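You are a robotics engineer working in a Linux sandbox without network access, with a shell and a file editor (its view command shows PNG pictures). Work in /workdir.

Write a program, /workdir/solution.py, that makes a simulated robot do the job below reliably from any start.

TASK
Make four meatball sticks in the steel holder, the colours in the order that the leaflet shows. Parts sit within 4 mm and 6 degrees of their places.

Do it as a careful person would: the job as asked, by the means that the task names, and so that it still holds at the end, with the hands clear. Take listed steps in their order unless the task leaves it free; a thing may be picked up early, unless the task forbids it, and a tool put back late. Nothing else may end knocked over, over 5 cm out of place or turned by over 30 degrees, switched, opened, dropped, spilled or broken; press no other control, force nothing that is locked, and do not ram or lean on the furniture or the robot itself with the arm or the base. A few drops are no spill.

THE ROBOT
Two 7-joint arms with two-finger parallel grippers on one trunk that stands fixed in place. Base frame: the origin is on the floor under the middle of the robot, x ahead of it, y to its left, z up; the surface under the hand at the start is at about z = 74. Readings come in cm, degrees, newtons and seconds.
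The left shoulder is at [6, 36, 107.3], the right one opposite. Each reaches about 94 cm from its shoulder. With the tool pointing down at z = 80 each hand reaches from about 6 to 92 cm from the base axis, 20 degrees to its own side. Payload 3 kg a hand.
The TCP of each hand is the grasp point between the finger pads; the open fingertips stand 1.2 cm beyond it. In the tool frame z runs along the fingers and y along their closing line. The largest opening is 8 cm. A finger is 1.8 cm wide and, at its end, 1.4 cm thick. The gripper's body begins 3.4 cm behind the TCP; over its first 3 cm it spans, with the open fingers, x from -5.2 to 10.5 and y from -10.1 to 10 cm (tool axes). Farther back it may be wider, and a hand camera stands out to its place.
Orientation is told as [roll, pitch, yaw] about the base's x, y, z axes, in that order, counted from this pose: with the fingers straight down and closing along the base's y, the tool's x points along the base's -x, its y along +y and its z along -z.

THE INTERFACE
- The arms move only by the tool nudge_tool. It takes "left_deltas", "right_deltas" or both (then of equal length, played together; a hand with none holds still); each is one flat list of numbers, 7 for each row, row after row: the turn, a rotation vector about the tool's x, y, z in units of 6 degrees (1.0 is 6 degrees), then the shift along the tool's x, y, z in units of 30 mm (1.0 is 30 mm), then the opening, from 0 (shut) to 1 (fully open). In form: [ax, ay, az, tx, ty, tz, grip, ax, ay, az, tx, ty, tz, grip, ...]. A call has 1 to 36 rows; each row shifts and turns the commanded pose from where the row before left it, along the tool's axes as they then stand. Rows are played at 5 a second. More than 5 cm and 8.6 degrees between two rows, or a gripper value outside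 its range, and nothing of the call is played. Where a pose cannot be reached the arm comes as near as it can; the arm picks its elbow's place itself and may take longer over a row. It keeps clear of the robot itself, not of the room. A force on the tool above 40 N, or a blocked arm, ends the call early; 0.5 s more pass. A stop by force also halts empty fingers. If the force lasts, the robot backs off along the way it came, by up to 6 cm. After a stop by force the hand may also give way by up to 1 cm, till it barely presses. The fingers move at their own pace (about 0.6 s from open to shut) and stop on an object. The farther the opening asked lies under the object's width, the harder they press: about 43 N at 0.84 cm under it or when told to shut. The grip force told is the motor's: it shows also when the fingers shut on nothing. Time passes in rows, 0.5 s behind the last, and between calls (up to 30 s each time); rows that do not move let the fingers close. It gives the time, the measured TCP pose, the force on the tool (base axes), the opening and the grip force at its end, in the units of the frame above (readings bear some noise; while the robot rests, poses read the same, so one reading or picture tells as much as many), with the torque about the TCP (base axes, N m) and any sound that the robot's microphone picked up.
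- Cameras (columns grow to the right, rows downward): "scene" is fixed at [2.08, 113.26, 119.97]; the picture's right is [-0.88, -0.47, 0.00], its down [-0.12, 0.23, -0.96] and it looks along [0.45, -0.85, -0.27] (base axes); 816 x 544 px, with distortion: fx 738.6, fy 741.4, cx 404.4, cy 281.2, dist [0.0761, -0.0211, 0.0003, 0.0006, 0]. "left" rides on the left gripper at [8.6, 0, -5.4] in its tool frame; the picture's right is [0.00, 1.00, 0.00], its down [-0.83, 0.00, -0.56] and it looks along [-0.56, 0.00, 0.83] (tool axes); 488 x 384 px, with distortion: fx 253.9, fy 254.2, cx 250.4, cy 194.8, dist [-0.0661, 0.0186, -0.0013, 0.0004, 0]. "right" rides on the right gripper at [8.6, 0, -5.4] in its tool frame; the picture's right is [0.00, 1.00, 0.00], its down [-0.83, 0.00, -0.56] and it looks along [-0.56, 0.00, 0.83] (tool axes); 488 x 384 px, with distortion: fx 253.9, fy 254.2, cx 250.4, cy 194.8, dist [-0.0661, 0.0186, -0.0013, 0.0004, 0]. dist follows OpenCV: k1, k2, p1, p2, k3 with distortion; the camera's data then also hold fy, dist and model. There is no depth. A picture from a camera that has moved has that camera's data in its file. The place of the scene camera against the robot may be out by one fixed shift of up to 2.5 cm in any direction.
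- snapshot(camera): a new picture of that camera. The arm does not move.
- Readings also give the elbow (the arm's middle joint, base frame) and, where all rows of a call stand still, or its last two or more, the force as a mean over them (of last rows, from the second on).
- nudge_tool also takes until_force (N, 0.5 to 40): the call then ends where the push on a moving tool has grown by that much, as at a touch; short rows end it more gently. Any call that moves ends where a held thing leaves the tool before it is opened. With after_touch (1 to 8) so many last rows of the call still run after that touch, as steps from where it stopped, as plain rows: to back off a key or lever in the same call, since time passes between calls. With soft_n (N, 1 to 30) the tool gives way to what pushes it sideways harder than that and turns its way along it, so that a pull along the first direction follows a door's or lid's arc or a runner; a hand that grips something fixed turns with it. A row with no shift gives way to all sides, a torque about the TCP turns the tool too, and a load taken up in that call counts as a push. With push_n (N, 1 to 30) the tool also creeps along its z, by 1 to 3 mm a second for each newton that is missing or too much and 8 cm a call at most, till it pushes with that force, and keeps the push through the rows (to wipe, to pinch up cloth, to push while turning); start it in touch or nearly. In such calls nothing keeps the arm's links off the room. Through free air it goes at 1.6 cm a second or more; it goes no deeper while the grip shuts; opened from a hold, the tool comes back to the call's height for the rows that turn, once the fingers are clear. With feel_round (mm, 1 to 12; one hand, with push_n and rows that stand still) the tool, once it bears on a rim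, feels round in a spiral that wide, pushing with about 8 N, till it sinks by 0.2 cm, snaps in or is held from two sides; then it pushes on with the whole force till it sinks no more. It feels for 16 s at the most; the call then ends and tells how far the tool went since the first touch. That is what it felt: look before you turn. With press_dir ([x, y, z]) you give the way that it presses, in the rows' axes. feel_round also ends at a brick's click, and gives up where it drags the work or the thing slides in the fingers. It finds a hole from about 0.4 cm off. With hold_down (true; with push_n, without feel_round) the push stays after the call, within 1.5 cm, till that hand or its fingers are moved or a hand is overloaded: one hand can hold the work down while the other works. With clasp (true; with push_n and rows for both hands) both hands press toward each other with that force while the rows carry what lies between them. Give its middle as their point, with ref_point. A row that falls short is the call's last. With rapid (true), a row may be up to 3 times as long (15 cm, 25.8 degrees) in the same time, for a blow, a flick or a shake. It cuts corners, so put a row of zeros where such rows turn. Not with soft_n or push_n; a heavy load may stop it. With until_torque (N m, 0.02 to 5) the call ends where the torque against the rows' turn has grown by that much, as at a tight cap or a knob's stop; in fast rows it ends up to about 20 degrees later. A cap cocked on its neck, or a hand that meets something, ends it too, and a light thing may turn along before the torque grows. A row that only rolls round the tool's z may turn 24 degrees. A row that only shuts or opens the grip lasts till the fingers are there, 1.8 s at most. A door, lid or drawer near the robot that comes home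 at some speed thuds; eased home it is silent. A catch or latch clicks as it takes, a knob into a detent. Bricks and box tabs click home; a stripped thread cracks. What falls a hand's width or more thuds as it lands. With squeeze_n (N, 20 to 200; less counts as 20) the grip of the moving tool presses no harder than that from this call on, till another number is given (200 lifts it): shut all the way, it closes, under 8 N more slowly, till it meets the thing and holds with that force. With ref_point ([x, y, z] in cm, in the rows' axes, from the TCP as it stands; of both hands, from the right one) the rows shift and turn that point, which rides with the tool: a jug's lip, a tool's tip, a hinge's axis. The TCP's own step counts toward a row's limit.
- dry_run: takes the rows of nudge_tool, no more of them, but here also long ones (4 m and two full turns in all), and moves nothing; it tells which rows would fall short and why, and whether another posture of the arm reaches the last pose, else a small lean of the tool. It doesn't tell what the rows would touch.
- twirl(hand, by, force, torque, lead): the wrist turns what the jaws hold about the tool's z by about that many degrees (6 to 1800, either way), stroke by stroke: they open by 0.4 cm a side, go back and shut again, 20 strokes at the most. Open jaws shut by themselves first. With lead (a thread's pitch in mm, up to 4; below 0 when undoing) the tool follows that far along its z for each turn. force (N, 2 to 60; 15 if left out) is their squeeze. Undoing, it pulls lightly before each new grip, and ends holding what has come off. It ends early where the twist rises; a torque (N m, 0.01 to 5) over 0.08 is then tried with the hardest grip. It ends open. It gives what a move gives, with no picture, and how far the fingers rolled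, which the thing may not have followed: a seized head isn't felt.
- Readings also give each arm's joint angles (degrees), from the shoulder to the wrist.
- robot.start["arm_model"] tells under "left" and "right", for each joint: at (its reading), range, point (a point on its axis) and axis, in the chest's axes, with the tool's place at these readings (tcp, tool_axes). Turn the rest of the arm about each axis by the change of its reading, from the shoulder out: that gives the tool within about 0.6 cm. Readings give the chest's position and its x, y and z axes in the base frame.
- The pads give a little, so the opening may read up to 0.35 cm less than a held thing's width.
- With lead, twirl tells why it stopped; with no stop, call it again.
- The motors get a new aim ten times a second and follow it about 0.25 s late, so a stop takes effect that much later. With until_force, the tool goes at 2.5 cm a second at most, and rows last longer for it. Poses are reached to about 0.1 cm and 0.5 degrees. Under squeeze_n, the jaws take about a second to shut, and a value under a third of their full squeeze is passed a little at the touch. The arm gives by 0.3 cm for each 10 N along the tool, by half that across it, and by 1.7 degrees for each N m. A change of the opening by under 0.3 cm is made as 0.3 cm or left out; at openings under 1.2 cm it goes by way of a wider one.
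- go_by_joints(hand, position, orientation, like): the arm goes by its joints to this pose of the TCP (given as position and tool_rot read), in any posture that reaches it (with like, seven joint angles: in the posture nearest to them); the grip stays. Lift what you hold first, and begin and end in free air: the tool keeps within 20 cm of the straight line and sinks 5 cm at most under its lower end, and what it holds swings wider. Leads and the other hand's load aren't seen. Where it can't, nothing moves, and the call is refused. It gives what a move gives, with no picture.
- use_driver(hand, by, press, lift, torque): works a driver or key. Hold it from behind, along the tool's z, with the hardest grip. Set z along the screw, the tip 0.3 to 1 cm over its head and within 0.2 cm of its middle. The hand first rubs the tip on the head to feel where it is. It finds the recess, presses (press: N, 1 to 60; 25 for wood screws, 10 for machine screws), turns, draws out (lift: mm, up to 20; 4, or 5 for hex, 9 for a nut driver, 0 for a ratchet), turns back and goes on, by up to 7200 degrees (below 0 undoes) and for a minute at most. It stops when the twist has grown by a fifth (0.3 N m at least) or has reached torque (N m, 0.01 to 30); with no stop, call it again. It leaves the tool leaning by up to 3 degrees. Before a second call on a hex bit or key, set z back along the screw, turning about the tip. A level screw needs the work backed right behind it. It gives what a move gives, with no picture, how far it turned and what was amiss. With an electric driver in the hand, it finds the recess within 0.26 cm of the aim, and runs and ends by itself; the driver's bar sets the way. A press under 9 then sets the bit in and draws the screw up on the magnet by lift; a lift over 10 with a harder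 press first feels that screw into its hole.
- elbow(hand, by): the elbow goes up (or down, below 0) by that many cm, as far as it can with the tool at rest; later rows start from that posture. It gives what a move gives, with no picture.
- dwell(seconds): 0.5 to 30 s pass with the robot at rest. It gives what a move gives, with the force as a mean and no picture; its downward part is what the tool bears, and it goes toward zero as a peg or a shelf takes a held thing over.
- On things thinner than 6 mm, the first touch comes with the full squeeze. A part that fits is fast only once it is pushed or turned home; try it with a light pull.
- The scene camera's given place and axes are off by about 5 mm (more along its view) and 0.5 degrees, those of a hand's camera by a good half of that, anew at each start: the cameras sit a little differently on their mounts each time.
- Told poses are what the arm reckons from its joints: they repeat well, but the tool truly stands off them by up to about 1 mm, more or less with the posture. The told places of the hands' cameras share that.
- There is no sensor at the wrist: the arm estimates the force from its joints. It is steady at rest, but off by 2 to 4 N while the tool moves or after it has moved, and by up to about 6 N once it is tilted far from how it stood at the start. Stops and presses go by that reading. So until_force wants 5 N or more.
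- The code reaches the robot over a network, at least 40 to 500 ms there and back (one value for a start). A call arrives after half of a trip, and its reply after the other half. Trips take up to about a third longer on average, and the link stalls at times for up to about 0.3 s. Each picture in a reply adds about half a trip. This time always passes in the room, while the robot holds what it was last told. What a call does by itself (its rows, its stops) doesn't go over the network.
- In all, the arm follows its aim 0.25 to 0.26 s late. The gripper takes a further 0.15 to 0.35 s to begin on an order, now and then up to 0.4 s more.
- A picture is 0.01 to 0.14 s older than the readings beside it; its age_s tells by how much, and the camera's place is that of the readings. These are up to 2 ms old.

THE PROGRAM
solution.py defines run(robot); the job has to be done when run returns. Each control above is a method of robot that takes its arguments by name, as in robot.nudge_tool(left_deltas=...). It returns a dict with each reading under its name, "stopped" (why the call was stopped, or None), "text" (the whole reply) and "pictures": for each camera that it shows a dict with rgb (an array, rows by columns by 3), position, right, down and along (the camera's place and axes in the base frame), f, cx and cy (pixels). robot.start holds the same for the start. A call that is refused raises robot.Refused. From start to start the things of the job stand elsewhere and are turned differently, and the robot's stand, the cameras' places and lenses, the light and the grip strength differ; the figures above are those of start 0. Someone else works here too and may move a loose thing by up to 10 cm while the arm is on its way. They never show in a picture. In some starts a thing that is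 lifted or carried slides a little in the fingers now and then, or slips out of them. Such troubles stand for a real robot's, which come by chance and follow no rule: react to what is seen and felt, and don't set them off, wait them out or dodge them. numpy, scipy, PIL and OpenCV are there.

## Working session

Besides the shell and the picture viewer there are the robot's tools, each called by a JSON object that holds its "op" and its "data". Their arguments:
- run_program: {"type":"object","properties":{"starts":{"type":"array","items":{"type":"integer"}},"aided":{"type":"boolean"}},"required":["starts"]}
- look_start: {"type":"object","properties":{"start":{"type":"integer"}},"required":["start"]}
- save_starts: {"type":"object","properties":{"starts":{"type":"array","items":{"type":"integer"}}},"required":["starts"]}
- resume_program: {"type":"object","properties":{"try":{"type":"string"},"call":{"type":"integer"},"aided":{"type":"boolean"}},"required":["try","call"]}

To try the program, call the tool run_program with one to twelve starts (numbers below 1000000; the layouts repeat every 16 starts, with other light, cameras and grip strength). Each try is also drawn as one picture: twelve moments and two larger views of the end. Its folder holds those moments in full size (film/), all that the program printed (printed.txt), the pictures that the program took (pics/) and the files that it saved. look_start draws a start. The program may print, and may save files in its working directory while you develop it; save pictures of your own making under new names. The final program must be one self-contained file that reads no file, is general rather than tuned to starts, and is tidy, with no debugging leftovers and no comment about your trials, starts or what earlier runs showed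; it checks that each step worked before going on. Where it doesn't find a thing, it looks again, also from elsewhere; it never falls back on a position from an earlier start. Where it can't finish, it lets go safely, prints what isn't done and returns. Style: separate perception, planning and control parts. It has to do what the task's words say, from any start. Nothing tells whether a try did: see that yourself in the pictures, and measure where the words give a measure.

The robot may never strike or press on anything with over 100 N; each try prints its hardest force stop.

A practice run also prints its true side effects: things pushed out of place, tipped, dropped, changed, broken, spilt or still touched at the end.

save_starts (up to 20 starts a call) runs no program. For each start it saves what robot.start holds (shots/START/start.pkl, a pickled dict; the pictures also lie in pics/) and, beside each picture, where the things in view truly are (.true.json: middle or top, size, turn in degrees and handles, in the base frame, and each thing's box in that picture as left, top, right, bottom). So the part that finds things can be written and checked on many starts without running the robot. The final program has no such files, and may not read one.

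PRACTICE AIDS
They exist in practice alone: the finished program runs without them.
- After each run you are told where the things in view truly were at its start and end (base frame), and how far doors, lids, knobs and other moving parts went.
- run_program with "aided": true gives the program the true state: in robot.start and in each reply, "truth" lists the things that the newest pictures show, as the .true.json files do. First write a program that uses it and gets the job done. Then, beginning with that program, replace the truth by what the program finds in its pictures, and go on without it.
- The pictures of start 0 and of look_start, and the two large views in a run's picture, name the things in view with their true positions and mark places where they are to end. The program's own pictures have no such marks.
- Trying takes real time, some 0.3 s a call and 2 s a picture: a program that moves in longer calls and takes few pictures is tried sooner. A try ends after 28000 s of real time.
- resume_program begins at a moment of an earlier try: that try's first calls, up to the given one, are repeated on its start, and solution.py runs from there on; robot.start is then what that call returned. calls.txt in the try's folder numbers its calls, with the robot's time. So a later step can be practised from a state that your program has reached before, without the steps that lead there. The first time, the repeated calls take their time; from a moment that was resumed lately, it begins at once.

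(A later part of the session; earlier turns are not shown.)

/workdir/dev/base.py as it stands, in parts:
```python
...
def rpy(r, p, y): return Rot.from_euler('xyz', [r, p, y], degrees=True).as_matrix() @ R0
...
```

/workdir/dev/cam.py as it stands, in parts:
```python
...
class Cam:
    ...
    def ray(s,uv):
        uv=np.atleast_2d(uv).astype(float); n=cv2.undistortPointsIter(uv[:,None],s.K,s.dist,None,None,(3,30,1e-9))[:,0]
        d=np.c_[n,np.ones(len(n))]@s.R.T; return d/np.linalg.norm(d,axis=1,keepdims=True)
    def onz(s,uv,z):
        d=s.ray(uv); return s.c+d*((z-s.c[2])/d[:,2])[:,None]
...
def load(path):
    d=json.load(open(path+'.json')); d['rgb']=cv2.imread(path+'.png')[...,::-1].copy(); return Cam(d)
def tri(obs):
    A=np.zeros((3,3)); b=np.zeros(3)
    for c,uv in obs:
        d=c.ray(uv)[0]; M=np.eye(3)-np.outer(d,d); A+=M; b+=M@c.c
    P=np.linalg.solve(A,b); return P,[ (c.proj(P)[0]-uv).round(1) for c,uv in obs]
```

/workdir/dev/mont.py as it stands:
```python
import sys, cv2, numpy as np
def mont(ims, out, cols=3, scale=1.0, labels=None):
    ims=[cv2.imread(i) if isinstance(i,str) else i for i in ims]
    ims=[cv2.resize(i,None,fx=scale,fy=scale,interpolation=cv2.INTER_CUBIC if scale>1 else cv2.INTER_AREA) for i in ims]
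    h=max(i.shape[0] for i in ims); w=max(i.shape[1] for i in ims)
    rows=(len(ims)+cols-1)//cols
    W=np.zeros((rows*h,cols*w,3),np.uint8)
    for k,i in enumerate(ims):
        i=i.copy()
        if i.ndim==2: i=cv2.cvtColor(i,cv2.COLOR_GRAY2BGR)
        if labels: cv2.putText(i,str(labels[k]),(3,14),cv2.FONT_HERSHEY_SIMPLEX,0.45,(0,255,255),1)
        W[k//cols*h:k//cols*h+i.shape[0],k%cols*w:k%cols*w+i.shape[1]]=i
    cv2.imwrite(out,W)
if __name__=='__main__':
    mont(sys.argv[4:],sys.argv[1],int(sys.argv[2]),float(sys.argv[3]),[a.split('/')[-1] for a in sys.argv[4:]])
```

```bash
cd /workdir; grep -E "^(left t=|SNAP|stopped|\[)" runs/004_start0/printed.txt | sed 's/stop None \[\] real.*//' | cut -c1-190 | head -85; ls runs/004_start0/pics/*.png | xargs -n1 basename | tr '\n' ' '
```

```text
left t=7.3 cmd [77.1  9.5 94. ] [0. 0. 0.] got [77.12  9.47 94.05] [0.0, -0.1, 0.1] w 3.16 gf 0.0 F [-1.2  0.2 -0.8] 
SNAP above left []
left t=8.6 cmd [77.1  9.5 87.4] [0. 0. 0.] got [77.18  9.48 87.43] [-0.1, -0.2, 0.1] w 3.16 gf 0.1 F [-0.2 -1.1  1.3] 
SNAP at left [('tick', [76.9, 9.3, 81.9], 3, -90.0)]
left t=12.2 cmd [77.1  9.5 87.4] [0. 0. 0.] got [77.17  9.47 87.4 ] [-0.4, -0.1, 0.1] w 0.35 gf 21.3 F [-0.5 -2.6  0.8] 
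SNAP shut left [('tick', [76.9, 9.3, 81.9], 3, -90.0)]
left t=13.9 cmd [77.1  9.5 93.5] [0. 0. 0.] got [77.14  9.46 93.48] [0.0, -0.1, 0.1] w 0.35 gf 20.7 F [-0.1  0.  -0.3] 
SNAP lifted left [('tick', [76.9, 9.4, 88.0], 2, -90.0)]
SNAP lifted right []
left t=15.6 cmd [66.1   9.75 93.5 ] [0. 0. 0.] got [66.15  9.72 93.49] [-0.1, -0.1, 0.1] w 0.35 gf 21.0 F [ 0.2 -0.5  0.5] 
SNAP over left [('tick', [65.9, 9.7, 88.0], 2, -90.0)]
SNAP over right []
left t=17.5 cmd [66.1   9.75 90.5 ] [0. 0. 0.] got [66.16  9.69 90.49] [0.0, -0.1, 0.1] w 0.35 gf 20.4 F [ 0.4 -1.6  3.3] 
SNAP in left [('tick', [65.9, 9.7, 85.0], 2, -90.0)]
left t=19.5 cmd [65.9   9.75 86.5 ] [0. 0. 0.] got [66.14  9.72 88.76] [0.0, -0.2, 0.1] w 0.35 gf 20.6 F [0.2 0.6 1. ] stop stopped in row 7 (left hand): the force on the tool changed by as 
stopped in row 7 (left hand): the force on the tool changed by as much as was asked; the commanded pose now lies on the row's line, as far along as the tool got
SNAP down left [('tick', [65.8, 9.8, 83.3], 2, -90.0)]
SNAP down right []
left t=21.4 cmd [66.14  9.72 88.76] [-0.  -0.2  0.1] got [66.14  9.72 88.76] [0.0, -0.2, 0.1] w 2.44 gf 0.0 F [-0.2  0.3  0.4] 
SNAP open left [('tick', [66.0, 9.7, 83.3], 3, -90.0)]
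left t=22.7 cmd [66.14  9.72 96.76] [-0.  -0.2  0.1] got [66.1   9.73 96.76] [0.0, -0.2, 0.1] w 2.44 gf 0.0 F [ 0.5  0.2 -0.1] 
SNAP up left [('tick', [66.0, 9.7, 83.3], 3, -90.0)]
SNAP up right []
left t=24.4 cmd [77.1  3.5 94. ] [0. 0. 0.] got [77.02  3.53 93.98] [0.1, 0.1, 0.1] w 3.25 gf 0.0 F [-0.5  0.7  0.1] 
SNAP above left []
left t=25.6 cmd [77.1  3.5 87.4] [0. 0. 0.] got [77.07  3.49 87.41] [0.0, -0.1, 0.1] w 3.25 gf 0.0 F [-0.7  0.   1. ] 
SNAP at left [('tick', [76.9, 3.3, 81.9], 3, -90.0)]
left t=29.3 cmd [77.1  3.5 87.4] [0. 0. 0.] got [77.04  3.43 87.39] [-0.2, 0.4, 0.0] w 0.35 gf 22.8 F [-1.8 -2.   0.4] 
SNAP shut left [('tick', [76.9, 3.3, 81.9], 3, -90.0)]
left t=31.0 cmd [77.1  3.5 93.5] [0. 0. 0.] got [77.09  3.51 93.5 ] [0.2, 0.3, 0.0] w 0.35 gf 22.4 F [-0.1 -0.6 -1.3] 
SNAP lifted left [('tick', [77.0, 3.5, 88.0], 2, -90.0)]
SNAP lifted right []
left t=32.5 cmd [66.1   3.25 93.5 ] [0. 0. 0.] got [66.    3.27 93.46] [0.2, 0.3, 0.0] w 0.35 gf 22.9 F [ 0.1 -0.2 -0.6] 
SNAP over left [('tick', [65.9, 3.3, 88.0], 2, -90.0)]
SNAP over right []
left t=34.5 cmd [66.1   3.25 90.5 ] [0. 0. 0.] got [66.04  3.21 90.52] [0.2, 0.3, 0.0] w 0.35 gf 22.6 F [-1.  -0.8  0.7] 
SNAP in left [('tick', [66.0, 3.2, 85.0], 2, -90.0)]
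left t=36.3 cmd [65.9   3.25 86.5 ] [0. 0. 0.] got [65.95  3.2  88.78] [0.2, 0.2, 0.0] w 0.35 gf 22.4 F [-0.2 -0.5  2.1] stop stopped in row 6 (left hand): the force on the tool changed by a
stopped in row 6 (left hand): the force on the tool changed by as much as was asked; the commanded pose now lies on the row's line, as far along as the tool got
SNAP down left [('tick', [65.9, 3.2, 83.3], 2, -90.0)]
SNAP down right []
left t=38.3 cmd [65.95  3.2  88.78] [0.2 0.2 0. ] got [65.95  3.19 88.78] [0.2, 0.2, 0.0] w 2.44 gf 0.1 F [-1.1 -0.5  1.7] 
SNAP open left [('tick', [66.0, 3.2, 83.3], 3, -90.0)]
left t=39.5 cmd [65.95  3.2  96.78] [0.2 0.2 0. ] got [65.91  3.29 96.81] [0.2, 0.2, 0.0] w 2.44 gf 0.2 F [ 0.1 -0.3 -0.3] 
SNAP up left [('tick', [66.0, 3.2, 83.3], 3, -90.0)]
SNAP up right []
left t=42.1 cmd [67.2 27.8 95. ] [0.2 0.2 0. ] got [67.24 27.84 94.87] [0.0, 0.2, -0.1] w 4.44 gf 0.0 F [-0.4 -1.5  0.2] 
left t=43.8 cmd [67.2 27.8 78.3] [0.2 0.2 0. ] got [67.27 27.73 78.23] [0.1, 0.2, -0.1] w 4.44 gf 0.0 F [-0.5 -1.5  1.1] 
left t=45.2 cmd [67.2 27.8 76.3] [0.2 0.2 0. ] got [67.25 27.77 76.22] [0.1, 0.2, -0.1] w 4.44 gf 0.0 F [-0.4 -1.6  0.7] 
left t=48.6 cmd [67.2 27.8 76.3] [0.2 0.2 0. ] got [67.25 27.77 76.22] [0.1, 0.2, -0.1] w 2.46 gf 19.0 F [-0.5 -1.5  0.6] 
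SNAP shut left [('prawn', [67.2, 27.8, 76.1], 1, 67.0)]
left t=50.6 cmd [67.2 27.8 95. ] [0.2 0.2 0. ] got [67.25 27.89 94.86] [0.1, 0.3, -0.1] w 2.46 gf 19.6 F [ 1.1 -0.2 -0.4] 
left t=52.6 cmd [65.7   9.75 95.  ] [0.2 0.2 0. ] got [65.71  9.88 94.96] [0.1, 0.2, 0.0] w 2.46 gf 19.8 F [-1.3 -0.4  0.1] 
SNAP over left [('tick', [66.0, 9.7, 83.3], 3, -90.0), ('prawn', [65.7, 9.9, 94.9], 1, 67.0)]
left t=53.6 cmd [65.7   9.75 92.  ] [0.2 0.2 0. ] got [65.74  9.77 91.99] [0.1, 0.2, -0.1] w 2.46 gf 19.6 F [-1.5 -0.2  0.6] 
SNAP over left [('tick', [66.0, 9.7, 83.3], 3, -90.0), ('prawn', [65.7, 9.8, 91.9], 1, 67.0)]
SNAP over right []
left t=55.1 cmd [65.7   9.75 87.2 ] [0.2 0.2 0. ] got [65.8   9.75 91.55] [-0.1, -0.2, -0.1] w 2.46 gf 19.1 F [ 0.1 -0.2  1.2] stop stopped in row 4 (left hand): the force on the tool change
stopped in row 4 (left hand): the force on the tool changed by as much as was asked; the commanded pose now lies on the row's line, as far along as the tool got
SNAP on left [('tick', [65.9, 9.7, 83.3], 2, -90.0), ('prawn', [65.8, 9.8, 91.5], 1, 67.0)]
SNAP on right []
left t=57.0 cmd [65.8   9.75 91.55] [-0.1 -0.2 -0.1] got [65.75  9.82 91.45] [-0.1, -0.2, -0.1] w 3.97 gf 0.0 F [-0.3 -1.1  0.8] 
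['chest position: [-0.01, 0.02, 107.3]', 'chest axes: [[1.0, 0.0, 0.0], [0.0, 1.0, 0.0], [0.0, 0.0, 1.0]]']
SNAP open left [('tick', [65.6, 10.0, 83.3], 2, -90.0), ('prawn', [64.9, 10.4, 90.6], 39, 72.0)]
SNAP open right []
left t=58.3 cmd [65.8   9.75 99.55] [-0.1 -0.2 -0.1] got [65.79  9.81 99.47] [0.1, 0.4, -0.1] w 3.97 gf 0.1 F [ 0.2 -0.3 -0.7] 
SNAP up left [('tick', [65.6, 10.0, 83.3], 2, -90.0), ('prawn', [64.9, 10.4, 90.6], 39, 72.0)]
left t=60.6 cmd [52.6 26.3 95. ] [-0.1 -0.2 -0.1] got [52.53 26.36 95.07] [0.0, 0.2, -0.1] w 4.35 gf 0.0 F [-0.4 -1.5  1. ] 
left t=62.4 cmd [52.6 26.3 77.4] [-0.1 -0.2 -0.1] got [52.43 26.41 77.54] [0.1, 0.3, -0.1] w 4.35 gf 0.0 F [-1.1 -0.9  0.9] 
left t=63.7 cmd [52.6 26.3 75.4] [-0.1 -0.2 -0.1] got [52.36 26.39 75.45] [0.1, 0.4, -0.1] w 4.35 gf 0.1 F [ 0.9 -0.1  0.6] 
left t=67.7 cmd [52.6 26.3 75.4] [-0.1 -0.2 -0.1] got [52.36 26.39 75.46] [0.1, 0.4, -0.1] w 0.0 gf 1.1 F [ 1.1 -0.2  0.5] 
SNAP shut left []
left t=69.8 cmd [52.6 26.3 95. ] [-0.1 -0.2 -0.1] got [52.5  26.41 95.06] [0.1, 0.4, -0.1] w 0.0 gf 1.2 F [-1.4 -1.3 -0.7] 
left t=71.9 cmd [65.95  9.75 95.  ] [-0.1 -0.2 -0.1] got [65.85  9.79 94.99] [0.2, 0.5, 0.0] w 0.0 gf 0.6 F [-1.3  1.4  0.8] 
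SNAP over left [('tick', [65.6, 10.0, 83.3], 2, -90.0), ('prawn', [64.9, 10.4, 90.6], 39, 72.0)]
left t=73.0 cmd [65.95  9.75 92.  ] [-0.1 -0.2 -0.1] got [65.81  9.82 93.04] [0.1, 0.4, 0.0] w 0.0 gf 0.1 F [-1.7 -1.5  0.5] stop stopped in row 1 (left hand): the force on the tool passed i
stopped in row 1 (left hand): the force on the tool passed its limit at 40 N (the readings are from after the stop); the commanded pose is now the measured one
SNAP over left [('tick', [65.5, 9.8, 83.3], 2, -90.0), ('prawn', [65.6, 9.7, 80.5], 0, 94.0)]
SNAP over right []
left t=74.8 cmd [65.95  9.75 87.2 ] [0.1 0.4 0. ] got [65.9   9.78 91.52] [0.1, 0.5, 0.0] w 0.0 gf 0.1 F [0.4 1.2 0.2] stop stopped in row 6 (left hand): the force on the tool changed by as 
stopped in row 6 (left hand): the force on the tool changed by as much as was asked; the commanded pose now lies on the row's line, as far along as the tool got
SNAP on left [('tick', [65.5, 9.8, 83.3], 2, -90.0), ('prawn', [65.6, 9.7, 80.5], 0, 94.0)]
SNAP on right []
left t=76.8 cmd [65.9   9.78 91.52] [0.1 0.5 0. ] got [65.9   9.77 91.52] [0.1, 0.4, 0.0] w 4.0 gf 0.0 F [ 0.4  1.3 -0.8] 
['chest axes: [[1.0, 0.0, 0.0], [0.0, 1.0, 0.0], [0.0, 0.0, 1.0]]', 'stops so far: 1, the hardest at 40 N']
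000_left.png 000_right.png 000_scene.png 005_left.png 007_left.png 009_left.png 012_left.png 013_right.png 015_left.png 016_right.png 018_left.png 021_left.png 022_right.png 024_left.png 026_left.png 027_right.png 029_left.png 032_left.png 034_left.png 037_left.png 038_right.png 040_left.png 041_right.png 043_left.png 046_left.png 047_right.png 049_left.png 051_left.png 052_right.png 059_left.png 062_left.png 065_left.png 066_right.png 068_left.png 069_right.png 071_left.png 072_right.png 074_left.png 081_left.png 084_left.png 087_left.png 088_right.png 090_left.png 091_right.png 093_left.png 094_right.png 097_left.png 103_left.png 107_left.png 109_left.png 110_right.png 113_left.png 114_right.png 116_left.png 117_right.png 119_left.png 
```

```bash
cd /workdir/runs/004_start0/pics; python3 /workdir/dev/mont.py /workdir/v/m.png 4 1.0 005_left.png 007_left.png 012_left.png 015_left.png 018_left.png 021_left.png 016_right.png 026_left.png 059_left.png 062_left.png 065_left.png 068_left.png 074_left.png 097_left.png 109_left.png 110_right.png
```

```text
(no output)
```

View /workdir/v/m.png

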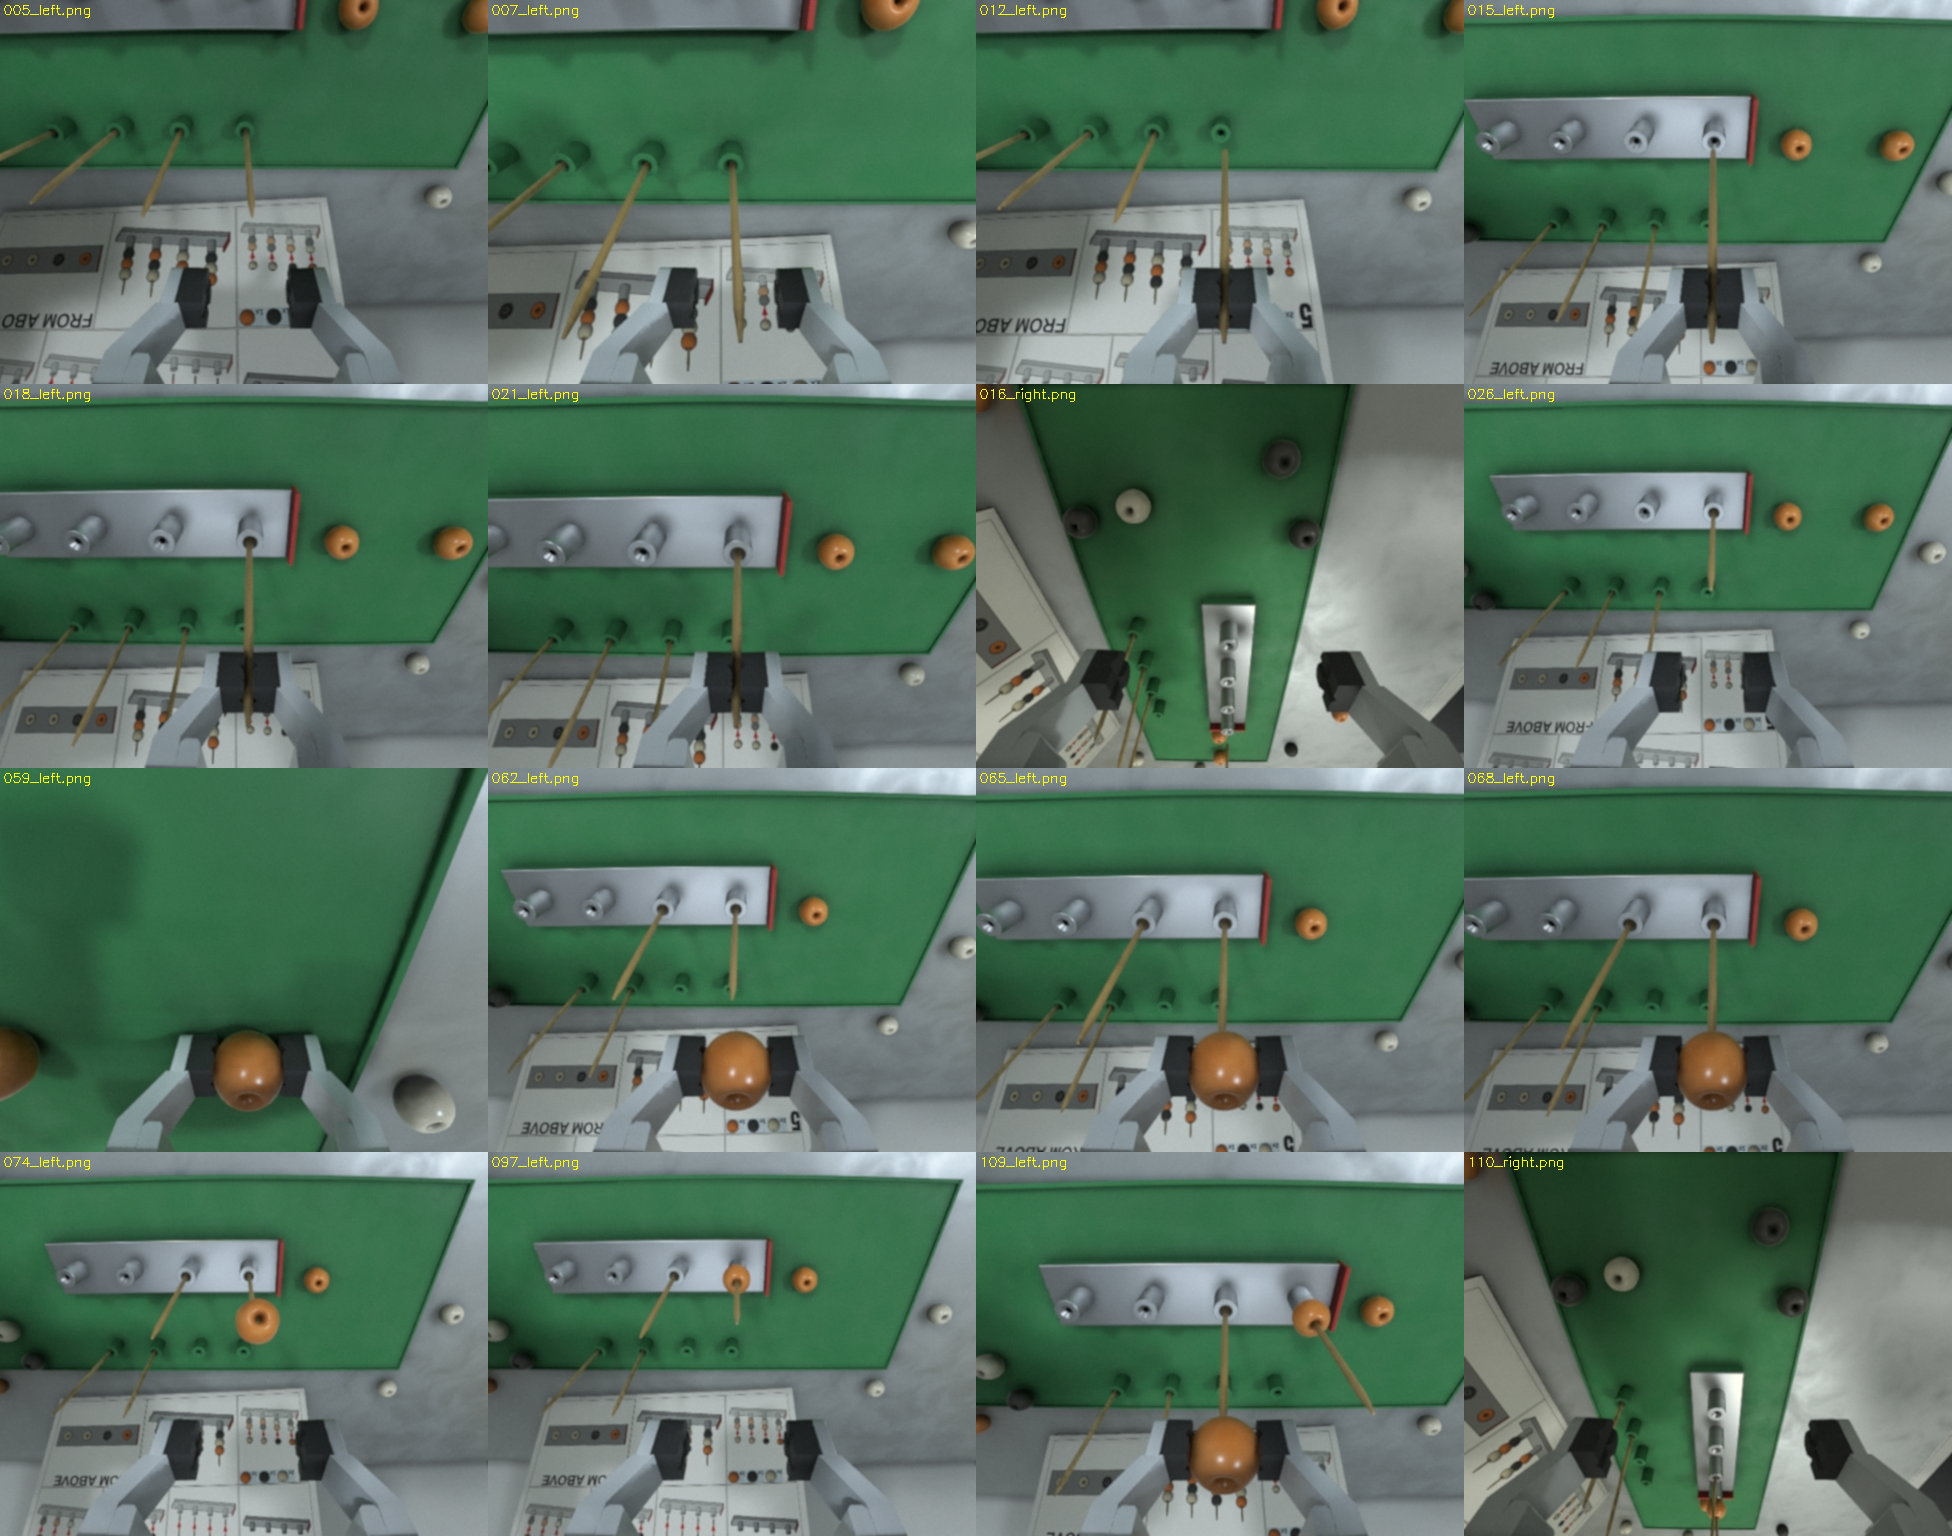

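```bash
cd /workdir; cat > dev/t2.py <<'EOF'
import sys; sys.path.insert(0,'/workdir/dev')
from cam import *
import json
def off(s):
    th=json.load(open(f'/workdir/shots/{s}/pics/000_scene.true.json'))['things']
    c=np.mean([t['centre'] for t in th if 'stick' in t['name']],0); return np.array([round((c[0]-76.7)/5)*5,round(c[1]/5)*5,0])
def C(s):
    c=load(f'/workdir/shots/{s}/pics/000_scene'); c.c=c.c-off(s); return c
print({s:tuple(off(s)[:2]) for s in range(16)})
for name,obs in dict(shelf_front=[(10,(268,94)),(15,(389,106)),(3,(608,33)),(6,(645,31)),(1,(572,32))],
  shelf_wall=[(0,(216,93)),(5,(185,71)),(8,(149,17)),(10,(146,85))],
  shelf_far=[(10,(345,76)),(15,(489,93)),(8,(382,31)),(12,(443,99))],
  ).items():
    print(name,*tri([(C(i),np.array(uv,float)) for i,uv in obs]))
c=C(0)
print('tray',c.onz([(185,378),(319,409),(488,294),(388,279)],75.2).round(1))
print('table',c.onz([(641,281),(440,543),(0,487),(0,378),(358,245)],74).round(1))
print('leaf bottom',c.onz([(225,347),(340,288),(140,332)],74).round(1), 'cloth',c.onz([(362,262),(400,267),(452,262)],74).round(1))
c=C(8); print('leaf bottom',c.onz([(171,403),(329,287),(38,378)],74).round(1)); B=c.onz([(171,403),(329,287)],74)
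c=C(14); print('leaf bottom',c.onz([(173,400),(364,292)],74).round(1))
c=C(6); print('leaf bottom',c.onz([(649,392),(477,287)],74).round(1))
c=C(8); e=(B[0]-B[1])/np.linalg.norm(B[0]-B[1]); d=c.ray((26,160))[0]; print('top',c.c+d*((B[0]-c.c)@e)/(d@e))
EOF
python3 dev/t2.py
```

```text
{0: (np.int64(0), np.int64(0)), 1: (np.int64(-5), np.int64(0)), 2: (np.int64(5), np.int64(5)), 3: (np.int64(-5), np.int64(5)), 4: (np.int64(-5), np.int64(5)), 5: (np.int64(5), np.int64(0)), 6: (np.int64(-5), np.int64(-10)), 7: (np.int64(-5), np.int64(-5)), 8: (np.int64(-5), np.int64(0)), 9: (np.int64(0), np.int64(-15)), 10: (np.int64(0), np.int64(-5)), 11: (np.int64(0), np.int64(-15)), 12: (np.int64(-5), np.int64(-10)), 13: (np.int64(-5), np.int64(-15)), 14: (np.int64(-5), np.int64(-5)), 15: (np.int64(-5), np.int64(-10))}
shelf_front [ 84.52964599 -11.06139596 115.36786693] [array([-0.1, -2.1]), array([-1. , -0.2]), array([-6. , -2.6]), array([2.4, 1.4]), array([2.6, 4.5])]
shelf_wall [105.23780573  -4.73265257 116.5791937 ] [array([ 7. , -0.1]), array([-5.8,  3.4]), array([ 6. , -2.4]), array([-7.1, -1.2])]
shelf_far [ 83.11797623 -42.29734367 115.6117105 ] [array([-6.9, -2.2]), array([-3.8,  0.8]), array([ 6.3, -0. ]), array([4.8, 1.3])]
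tray [[ 81.8  34.9  75.2]
 [ 57.2  34.6  75.2]
 [ 57.3 -29.6  75.2]
 [ 82.2 -30.3  75.2]]
table [[ 31.5 -60.1  74. ]
 [ 29.9  52.8  74. ]
 [ 79.7  66.3  74. ]
 [109.5  45.7  74. ]
 [109.8 -62.2  74. ]]
leaf bottom [[ 87.7  19.1  74. ]
 [ 90.2 -22.3  74. ]
 [107.   20.2  74. ]] cloth [[ 98.4 -45.5  74. ]
 [ 87.3 -45.5  74. ]
 [ 77.9 -56.4  74. ]]
leaf bottom [[ 85.5  26.5  74. ]
 [ 85.  -15.8  74. ]
 [104.7  26.   74. ]]
leaf bottom [[ 87.9  20.7  74. ]
 [ 95.1 -29.5  74. ]]
leaf bottom [[ 84.4 -18.6  74. ]
 [ 84.8  18.5  74. ]]
top [ 99.97591366  26.34992681 100.5934921 ]
```

View /workdir/runs/004_start0/film.png

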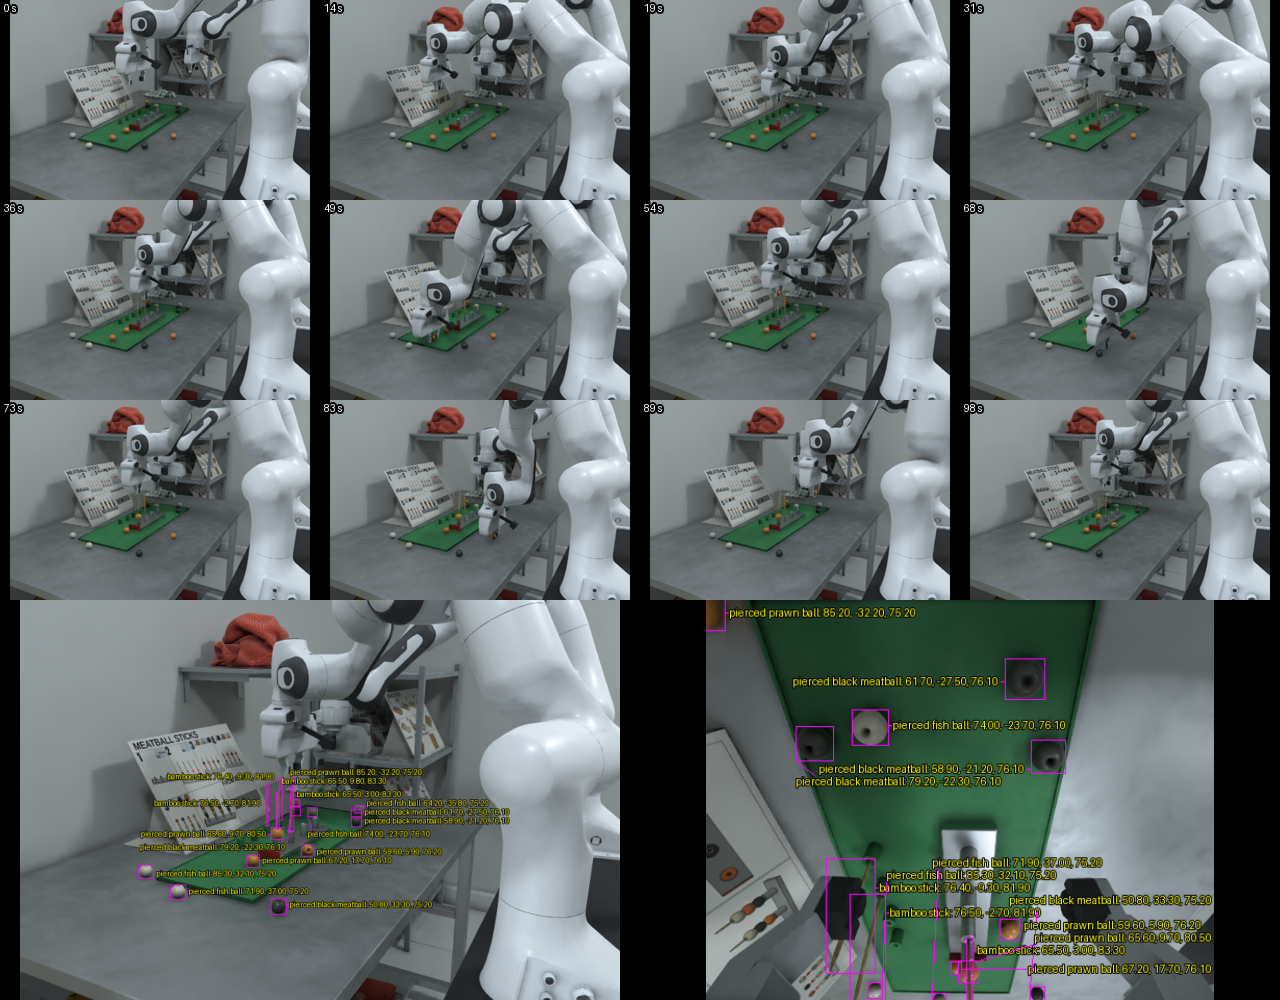

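```bash
cd /workdir; python3 - <<'EOF'
import pickle,numpy as np,sys
sys.path.insert(0,'dev')
from base import rpy
A=[]
for s in range(16):
    d=pickle.load(open(f'shots/{s}/start.pkl','rb'))
    for h in ['left','right']:
        p=d['pictures'][h]; R=rpy(*d[h+'_tool_rot'])
        A.append(np.r_[R.T@(p['position']-d[h+'_position']),R.T@p['along'],p['f'],p['cx'],p['cy'],p['dist'][0]])
A=np.array(A); np.set_printoptions(suppress=True,precision=4); print(A.mean(0),A.std(0))
EOF
cat > dev/base2.py <<'EOF'
import numpy as np, cv2, pickle, time
from scipy.spatial.transform import Rotation as Rot
R0 = np.diag([-1., 1., -1.])
def rotation(q): return Rot.from_euler('xyz', q[3:], degrees=True).as_matrix() @ R0
LOG=[]
class Arm:
    def __init__(s, robot, side):
        s.robot, s.side = robot, side
        s.q=np.zeros(6); s.read(robot.start); s.q = s.m.copy(); s.g = 1.0
    def read(s, r):
        s.r = r
        s.m = np.r_[r[s.side+'_position'], r[s.side+'_tool_rot']]; s.m[5]+=360*round((s.q[5]-s.m[5])/360); s.w = r[s.side+'_width']
        s.f = np.array(r[s.side+'_wrist_force'])
    def rows(s, path, g, step, turn):
        out=[]; a=s.q
        for b in path:
            b=np.array(b,float)
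            n=max(1,int(np.ceil(max(np.linalg.norm(b[:3]-a[:3])/step, np.linalg.norm(b[3:]-a[3:])/turn))))
            qs=np.linspace(a,b,n+1)
            for u,v in zip(qs,qs[1:]):
                R=rotation(u); out.append([*Rot.from_matrix(R.T@rotation(v)).as_rotvec(degrees=True)/6,*R.T@(v[:3]-u[:3])/3,g])
            a=b
        return out
    def go(s, *path, g=None, step=3.5, turn=8.0, hold=0, **kw):
        if g is not None: s.g=g
        path=path or [s.q]
        rows = s.rows(path, s.g, step, turn)+[[0]*6+[s.g]]*hold
        s.q=np.array(path[-1],float)
        for i in range(0, len(rows), 36):
            r = s.robot.nudge_tool(**{s.side+'_deltas': [float(v) for row in rows[i:i+36] for v in row]}, **kw)
            s.read(r)
            print(s.side, 't=%.1f'%r['time'], 'cmd', s.q.round(2), 'err', (s.m-s.q).round(2), 'w', s.w, 'F', s.f, r['stopped'] or '', [l for l in r['text'].split('\n') if 'heard' in l or 'short' in l])
            if r['stopped']:
                s.q = s.m.copy(); break
        return r
    def snap(s,tag,cam=None):
        r=s.robot.snapshot(camera=cam or s.side)
        LOG.append(dict(tag=tag,side=cam or s.side,m=s.m.copy(),w=s.w,truth=r.get('truth'),pic={k:(cv2.imencode('.png',v)[1] if k=='rgb' else v) for k,v in r['pictures'][cam or s.side].items()}))
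        return r
np.set_printoptions(suppress=True,precision=2,linewidth=200)
EOF
cat dev/base2.py > solution.py; cat >> solution.py <<'EOF'
def run(robot):
    rng=np.random.default_rng(1)
    T=robot.start['truth']
    c=np.mean([t['centre'] for t in T if 'stick' in t['name']],0); hx,hy=c[0]-10.95,c[1]
    arms=[Arm(robot,'left'),Arm(robot,'right')]
    for a,sg in zip(arms,(1,-1)):
        a.snap('open0'); a.go([42,sg*45,104,0,0,0],g=0,hold=2); a.snap('shut0')
    balls=[t for t in T if 'ball' in t['name']]
    for a,sg in zip(arms,(1,-1)):
        a.go([hx-12,hy+sg*24,104,0,25,0],g=1); a.snap('survey')
        a.go([hx+5,hy+sg*27,100,0,10,0]); a.snap('survey')
        a.go([hx-8,hy+sg*4,102,0,20,0]); a.snap('survey')
        a.go([hx+3,hy+sg*7,96,0,5,0]); a.snap('holder')
        a.go([hx+3,hy-sg*2,96,0,5,0],g=0); a.snap('holder')
        a.go([hx+8,hy+sg*10,98,0,0,0],g=1); a.snap('sticks')
        a.go([hx+10,hy+sg*3,96,0,0,0],g=0.4); a.snap('sticks')
        a.go([hx+13,hy+sg*6,98,0,-25,0],g=1); a.snap('leaflet')
        a.go([hx+13,hy-sg*1,98,0,-25,0],g=1); a.snap('leaflet')
        a.go([hx-2,hy+sg*28,97,0,0,0])
        for t in balls:
            b=np.array(t['centre'])
            if (b[1]-hy)*sg<0 or (abs(b[1]-hy)<22 and b[0]>hx-14): continue
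            far=np.hypot(b[0]-6,b[1]-sg*36)>76
            if far and b[0]-hx>21: continue
            yaws=[0 if far or b[0]>hx+8 else rng.uniform(-30,30)]
            if 20<t['tilt']<160 and not far: yaws+=[-sg*60,-sg*120]
            up=[min(b[0],hx+6),b[1],94,0,0,yaws[0]]
            for y in yaws:
                q=[b[0]-3*far,b[1],b[2]+7,0,-8*far,y]
                a.go(*([up,q] if y==yaws[0] else [q]),g=0.55); a.snap('ball')
            if not far:
                a.go([b[0],b[1],b[2]+6,0,25*(b[0]<hx+10),y]); a.snap('ball')
            a.go([*up[:5],y]); a.go(up)
        a.go([42,sg*45,104,0,0,0])
    a=arms[0]
    for q in ([60,20,90,0,0,0],[95,20,80,0,0,0],[60,20,90,0,0,170]):
        r=robot.dry_run(left_deltas=[float(v) for row in a.rows([q],1,50,60) for v in row]); print({k:v for k,v in r.items() if k not in('pictures','truth')})
    pickle.dump(LOG,open('log.pkl','wb'))
EOF
```

```text
[  8.6181   0.0069  -5.4347  -0.5627   0.0003   0.8267 253.9    250.4
 194.8     -0.0661] [0.0426 0.043  0.0405 0.001  0.0014 0.0007 0.     0.     0.     0.    ]
```

{"op": "run_program", "data": {"starts": [1,9], "aided": true}}

```text
start 1: the program ran to its end; ended at 132 s after 113 calls; force stops 0; side effects: none; picture: runs/005_start1/film.png
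truly, at the start (base frame, cm): bamboo stick middle [72.0, 9.3, 81.9], turned -90.0 degrees; bamboo stick middle [72.0, 3.3, 81.9], turned -90.0 degrees; bamboo stick middle [71.5, -2.7, 81.9], turned -90.0 degrees; bamboo stick middle [71.5, -9.3, 81.9], turned -90.0 degrees; pierced black meatball middle [55.9, -22.4, 76.1], turned -119.0 degrees; pierced fish ball middle [59.7, -36.9, 75.2], turned 117.0 degrees; pierced prawn ball middle [48.5, 11.6, 75.3], turned 116.0 degrees; pierced black meatball middle [47.6, 27.6, 75.2], turned -101.0 degrees; pierced fish ball middle [67.7, 36.1, 75.3], turned 173.0 degrees; pierced prawn ball middle [62.7, 29.4, 76.1], turned 37.0 degrees; pierced black meatball middle [49.7, -28.0, 75.2], turned -7.0 degrees; pierced prawn ball middle [80.5, -27.4, 75.2], turned 138.0 degrees; pierced prawn ball middle [43.8, 10.7, 75.2], turned 10.0 degrees; pierced black meatball middle [67.4, -10.5, 76.1], turned -104.0 degrees; pierced fish ball middle [74.3, 38.4, 75.2], turned 95.0 degrees; pierced fish ball middle [69.5, -22.4, 76.1], turned -22.0 degrees
truly, at the end (base frame, cm): bamboo stick middle [72.0, 9.3, 81.9], turned -90.0 degrees; bamboo stick middle [72.0, 3.3, 81.9], turned -90.0 degrees; bamboo stick middle [71.5, -2.7, 81.9], turned -90.0 degrees; bamboo stick middle [71.5, -9.3, 81.9], turned -90.0 degrees; pierced black meatball middle [55.9, -22.4, 76.1], turned -119.0 degrees; pierced fish ball middle [59.7, -36.9, 75.2], turned 117.0 degrees; pierced prawn ball middle [48.5, 11.6, 75.3], turned 116.0 degrees; pierced black meatball middle [47.6, 27.6, 75.2], turned -101.0 degrees; pierced fish ball middle [67.7, 36.1, 75.3], turned 173.0 degrees; pierced prawn ball middle [62.7, 29.4, 76.1], turned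 37.0 degrees; pierced black meatball middle [49.7, -28.0, 75.2], turned -7.0 degrees; pierced prawn ball middle [80.5, -27.4, 75.2], turned 138.0 degrees; pierced prawn ball middle [43.8, 10.7, 75.2], turned 10.0 degrees; pierced black meatball middle [67.4, -10.5, 76.1], turned -104.0 degrees; pierced fish ball middle [74.3, 38.4, 75.2], turned 95.0 degrees; pierced fish ball middle [69.5, -22.4, 76.1], turned -22.0 degrees
.2   0.1  -0.2 ] w 4.4 F [-0.4 -0.8  1. ]  []
right t=110.5 cmd [ 49.7  -28.    82.2    0.     0.    19.66] err [-0.01  0.02  0.   -0.2   0.   -0.16] w 4.4 F [-0.3 -0.4  0.9]  []
right t=112.1 cmd [ 49.7  -28.    81.2    0.    25.    19.66] err [ 0.01 -0.01  0.07  0.1   0.1   0.24] w 4.4 F [-0.7 -0.3  0.7]  []
right t=113.7 cmd [ 49.7  -28.    94.     0.     0.    19.66] err [-0.04 -0.04 -0.05 -0.1  -0.1   0.14] w 4.4 F [-0.2 -0.2  0.9]  []
right t=114.6 cmd [ 49.7  -28.    94.     0.     0.    19.66] err [-0.05 -0.08 -0.03  0.   -0.1   0.04] w 4.4 F [ 0.1 -0.3  1.3]  []
right t=117.5 cmd [ 80.5 -27.4  82.2   0.    0.    0. ] err [-0.09 -0.07 -0.02  0.1   0.1  -0.1 ] w 4.4 F [ 0.2 -0.5  0.4]  []
right t=118.6 cmd [ 80.5 -27.4  81.2   0.    0.    0. ] err [-0.05 -0.04  0.09  0.1  -0.1  -0.1 ] w 4.4 F [-1.4 -0.6  2.1]  []
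right t=121.4 cmd [ 66.8 -27.4  94.    0.    0.    0. ] err [ 0.04  0.02 -0.06  0.1  -0.1  -0.1 ] w 4.4 F [ 1.1 -0.8  1.5]  []
right t=122.2 cmd [ 66.8 -27.4  94.    0.    0.    0. ] err [ 0.03  0.02 -0.07  0.   -0.1  -0.1 ] w 4.4 F [ 1.1 -0.8  1.3]  []
right t=124.1 cmd [ 69.5 -22.4  83.1   0.    0.    0. ] err [ 0.09 -0.03 -0.02  0.   -0.1  -0.1 ] w 4.4 F [0.1 0.3 1.7]  []
right t=126.0 cmd [ 69.5 -22.4  82.1   0.   25.    0. ] err [ 0.05  0.01 -0.05 -0.1   0.    0.1 ] w 4.4 F [-0.6 -1.3  0.4]  []
right t=127.6 cmd [ 66.8 -22.4  94.    0.    0.    0. ] err [ 0.06 -0.02 -0.03  0.2  -0.3   0.  ] w 4.4 F [ 0.2 -0.7  0.9]  []
right t=128.4 cmd [ 66.8 -22.4  94.    0.    0.    0. ] err [ 0.06 -0.02 -0.03  0.2  -0.2   0.  ] w 4.4 F [-0.1 -0.5  1.3]  []
right t=131.3 cmd [ 42. -45. 104.   0.   0.   0.] err [ 0.02  0.05 -0.15  0.3  -0.3   0.1 ] w 4.4 F [ 0.1 -0.3  0.8]  []
{'stopped': None, 'text': 'every row is in reach', 'every row is in reach': ''}
{'stopped': None, 'text': 'left hand would fall short: row 2 (row 2: the arm is stretched; short by 11.0 cm and 0.0 degrees; no clear posture reaches the last pose from here)', 'left hand would fall short': 'row 2 (row 2: the arm is stretched; short by 11.0 cm and 0.0 degrees; no clear posture reaches the last pose from here)'}
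{'stopped': None, 'text': 'left hand would fall short: row 3 (row 3: joint 2, 7 at its end (1 is at the shoulder); short by 3.7 cm and 18.0 degrees; another posture of the arm reaches the last pose)', 'left hand would fall short': 'row 3 (row 3: joint 2, 7 at its end (1 is at the shoulder); short by 3.7 cm and 18.0 degrees; another posture of the arm reaches the last pose)'}

start 9: the program ran to its end; ended at 141 s after 97 calls; force stops 0; side effects: none; picture: runs/005_start9/film.png
truly, at the start (base frame, cm): bamboo stick middle [76.9, -5.7, 81.9], turned -90.0 degrees; bamboo stick middle [76.9, -11.7, 81.9], turned -90.0 degrees; bamboo stick middle [76.5, -17.7, 81.9], turned -90.0 degrees; bamboo stick middle [76.4, -24.2, 81.9], turned -90.0 degrees; pierced black meatball middle [61.7, -42.5, 76.1], turned -90.0 degrees; pierced fish ball middle [82.1, -51.1, 75.2], turned 48.0 degrees; pierced prawn ball middle [58.5, 3.3, 76.1], turned 67.0 degrees; pierced black meatball middle [47.1, 13.2, 75.2], turned -90.0 degrees; pierced fish ball middle [86.6, 18.7, 75.2], turned -167.0 degrees; pierced prawn ball middle [67.7, 9.9, 76.1], turned 57.0 degrees; pierced black meatball middle [54.2, -43.5, 75.3], turned 87.0 degrees; pierced prawn ball middle [76.8, -34.9, 76.1], turned 177.0 degrees; pierced prawn ball middle [45.2, -4.8, 75.2], turned -128.0 degrees; pierced black meatball middle [66.1, -51.5, 75.2], turned -123.0 degrees; pierced fish ball middle [73.2, -3.2, 76.1], turned -16.0 degrees; pierced fish ball middle [87.0, -43.9, 75.2], turned 171.0 degrees
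truly, at the end (base frame, cm): bamboo stick middle [76.9, -5.7, 81.9], turned -90.0 degrees; bamboo stick middle [76.9, -11.7, 81.9], turned -90.0 degrees; bamboo stick middle [76.5, -17.7, 81.9], turned -90.0 degrees; bamboo stick middle [76.4, -24.2, 81.9], turned -90.0 degrees; pierced black meatball middle [61.7, -42.5, 76.1], turned -90.0 degrees; pierced fish ball middle [82.1, -51.1, 75.2], turned 48.0 degrees; pierced prawn ball middle [58.5, 3.3, 76.1], turned 67.0 degrees; pierced black meatball middle [47.1, 13.2, 75.2], turned -90.0 degrees; pierced fish ball middle [86.6, 18.7, 75.2], turned -167.0 degrees; pierced prawn ball middle [67.7, 9.9, 76.1], turned 57.0 degrees; pierced black meatball middle [54.2, -43.5, 75.3], turned 87.0 degrees; pierced prawn ball middle [76.8, -34.9, 76.1], turned 177.0 degrees; pierced prawn ball middle [45.2, -4.8, 75.2], turned -128.0 degrees; pierced black meatball middle [66.1, -51.5, 75.2], turned -123.0 degrees; pierced fish ball middle [73.2, -3.2, 76.1], turned -16.0 degrees; pierced fish ball middle [87.0, -43.9, 75.2], turned 171.0 degrees
.2   0.2   0.  ] w 4.41 F [ 1.4  1.  -0.9]  []
right t=109.7 cmd [ 71.73 -51.1   94.     0.     0.     0.  ] err [ 0.03  0.02 -0.02 -0.1  -0.4  -0.1 ] w 4.41 F [-0.1  0.3 -1. ]  []
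right t=110.7 cmd [ 71.73 -51.1   94.     0.     0.     0.  ] err [-0.02  0.03  0.06  0.   -0.1  -0.1 ] w 4.41 F [ 0.3  0.5 -0.1]  []
right t=113.6 cmd [ 54.2  -43.5   82.3    0.     0.   -11.29] err [ 0.03  0.03  0.09  0.    0.   -0.01] w 4.41 F [ 0.2 -0.4 -0.8]  []
right t=116.7 cmd [ 54.2 -43.5  82.3   0.    0.   60. ] err [ 0.   -0.02  0.07  0.1   0.    0.2 ] w 4.41 F [ 0.4 -0.5 -0.5]  []
right t=119.8 cmd [ 54.2 -43.5  82.3   0.    0.  120. ] err [-0.02  0.02  0.07 -0.1   0.2   0.  ] w 4.41 F [ 0.7 -1.  -0.7]  []
right t=122.2 cmd [ 54.2 -43.5  81.3   0.   25.  120. ] err [-0.01  0.01  0.03 -0.2   0.    0.  ] w 4.41 F [ 0.4 -0.2 -1.6]  []
right t=125.1 cmd [ 54.2 -43.5  94.    0.    0.  120. ] err [ 0.06 -0.02 -0.02  0.2   0.    0.2 ] w 4.41 F [-0.4  0.3 -1.1]  []
right t=129.4 cmd [ 54.2  -43.5   94.     0.     0.   -11.29] err [ 0.05 -0.06  0.02  0.1  -0.1  -0.11] w 4.41 F [ 0.3 -1.  -0.8]  []
right t=132.2 cmd [ 66.1 -51.5  82.2   0.    0.   -4.6] err [ 0.07 -0.02  0.   -0.1   0.    0.1 ] w 4.41 F [ 0.6  1.4 -2. ]  []
right t=134.4 cmd [ 66.1 -51.5  81.2   0.   25.   -4.6] err [ 0.07 -0.02  0.12  0.1  -0.2   0.1 ] w 4.41 F [0.6 0.5 0.5]  []
right t=136.6 cmd [ 66.1 -51.5  94.    0.    0.   -4.6] err [0.07 0.02 0.01 0.1  0.1  0.2 ] w 4.41 F [-0.1 -0.2 -1.4]  []
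right t=137.6 cmd [ 66.1 -51.5  94.    0.    0.   -4.6] err [0.07 0.01 0.   0.1  0.2  0.2 ] w 4.41 F [ 0.1  0.2 -1.2]  []
right t=140.2 cmd [ 42. -45. 104.   0.   0.   0.] err [ 0.   -0.03 -0.01  0.   -0.1   0.3 ] w 4.41 F [ 0.9  1.  -1. ]  []
{'stopped': None, 'text': 'every row is in reach', 'every row is in reach': ''}
{'stopped': None, 'text': 'left hand would fall short: row 2 (row 2: the arm is stretched; short by 9.4 cm and 0.0 degrees; no clear posture reaches the last pose from here)', 'left hand would fall short': 'row 2 (row 2: the arm is stretched; short by 9.4 cm and 0.0 degrees; no clear posture reaches the last pose from here)'}
{'stopped': None, 'text': 'left hand would fall short: row 3 (row 3: joint 2, 7 at its end (1 is at the shoulder); short by 2.3 cm and 11.0 degrees; another posture of the arm reaches the last pose)', 'left hand would fall short': 'row 3 (row 3: joint 2, 7 at its end (1 is at the shoulder); short by 2.3 cm and 11.0 degrees; another posture of the arm reaches the last pose)'}
```

```bash
cd /workdir; sed -i '1i import builtins\n_f=open("out.txt","w")\ndef print(*a,**k): builtins.print(*a,file=_f,flush=True)' solution.py; df -h /workdir | tail -1
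```

```text
/dev/vda        252G  1.5G   80G   2% /
```

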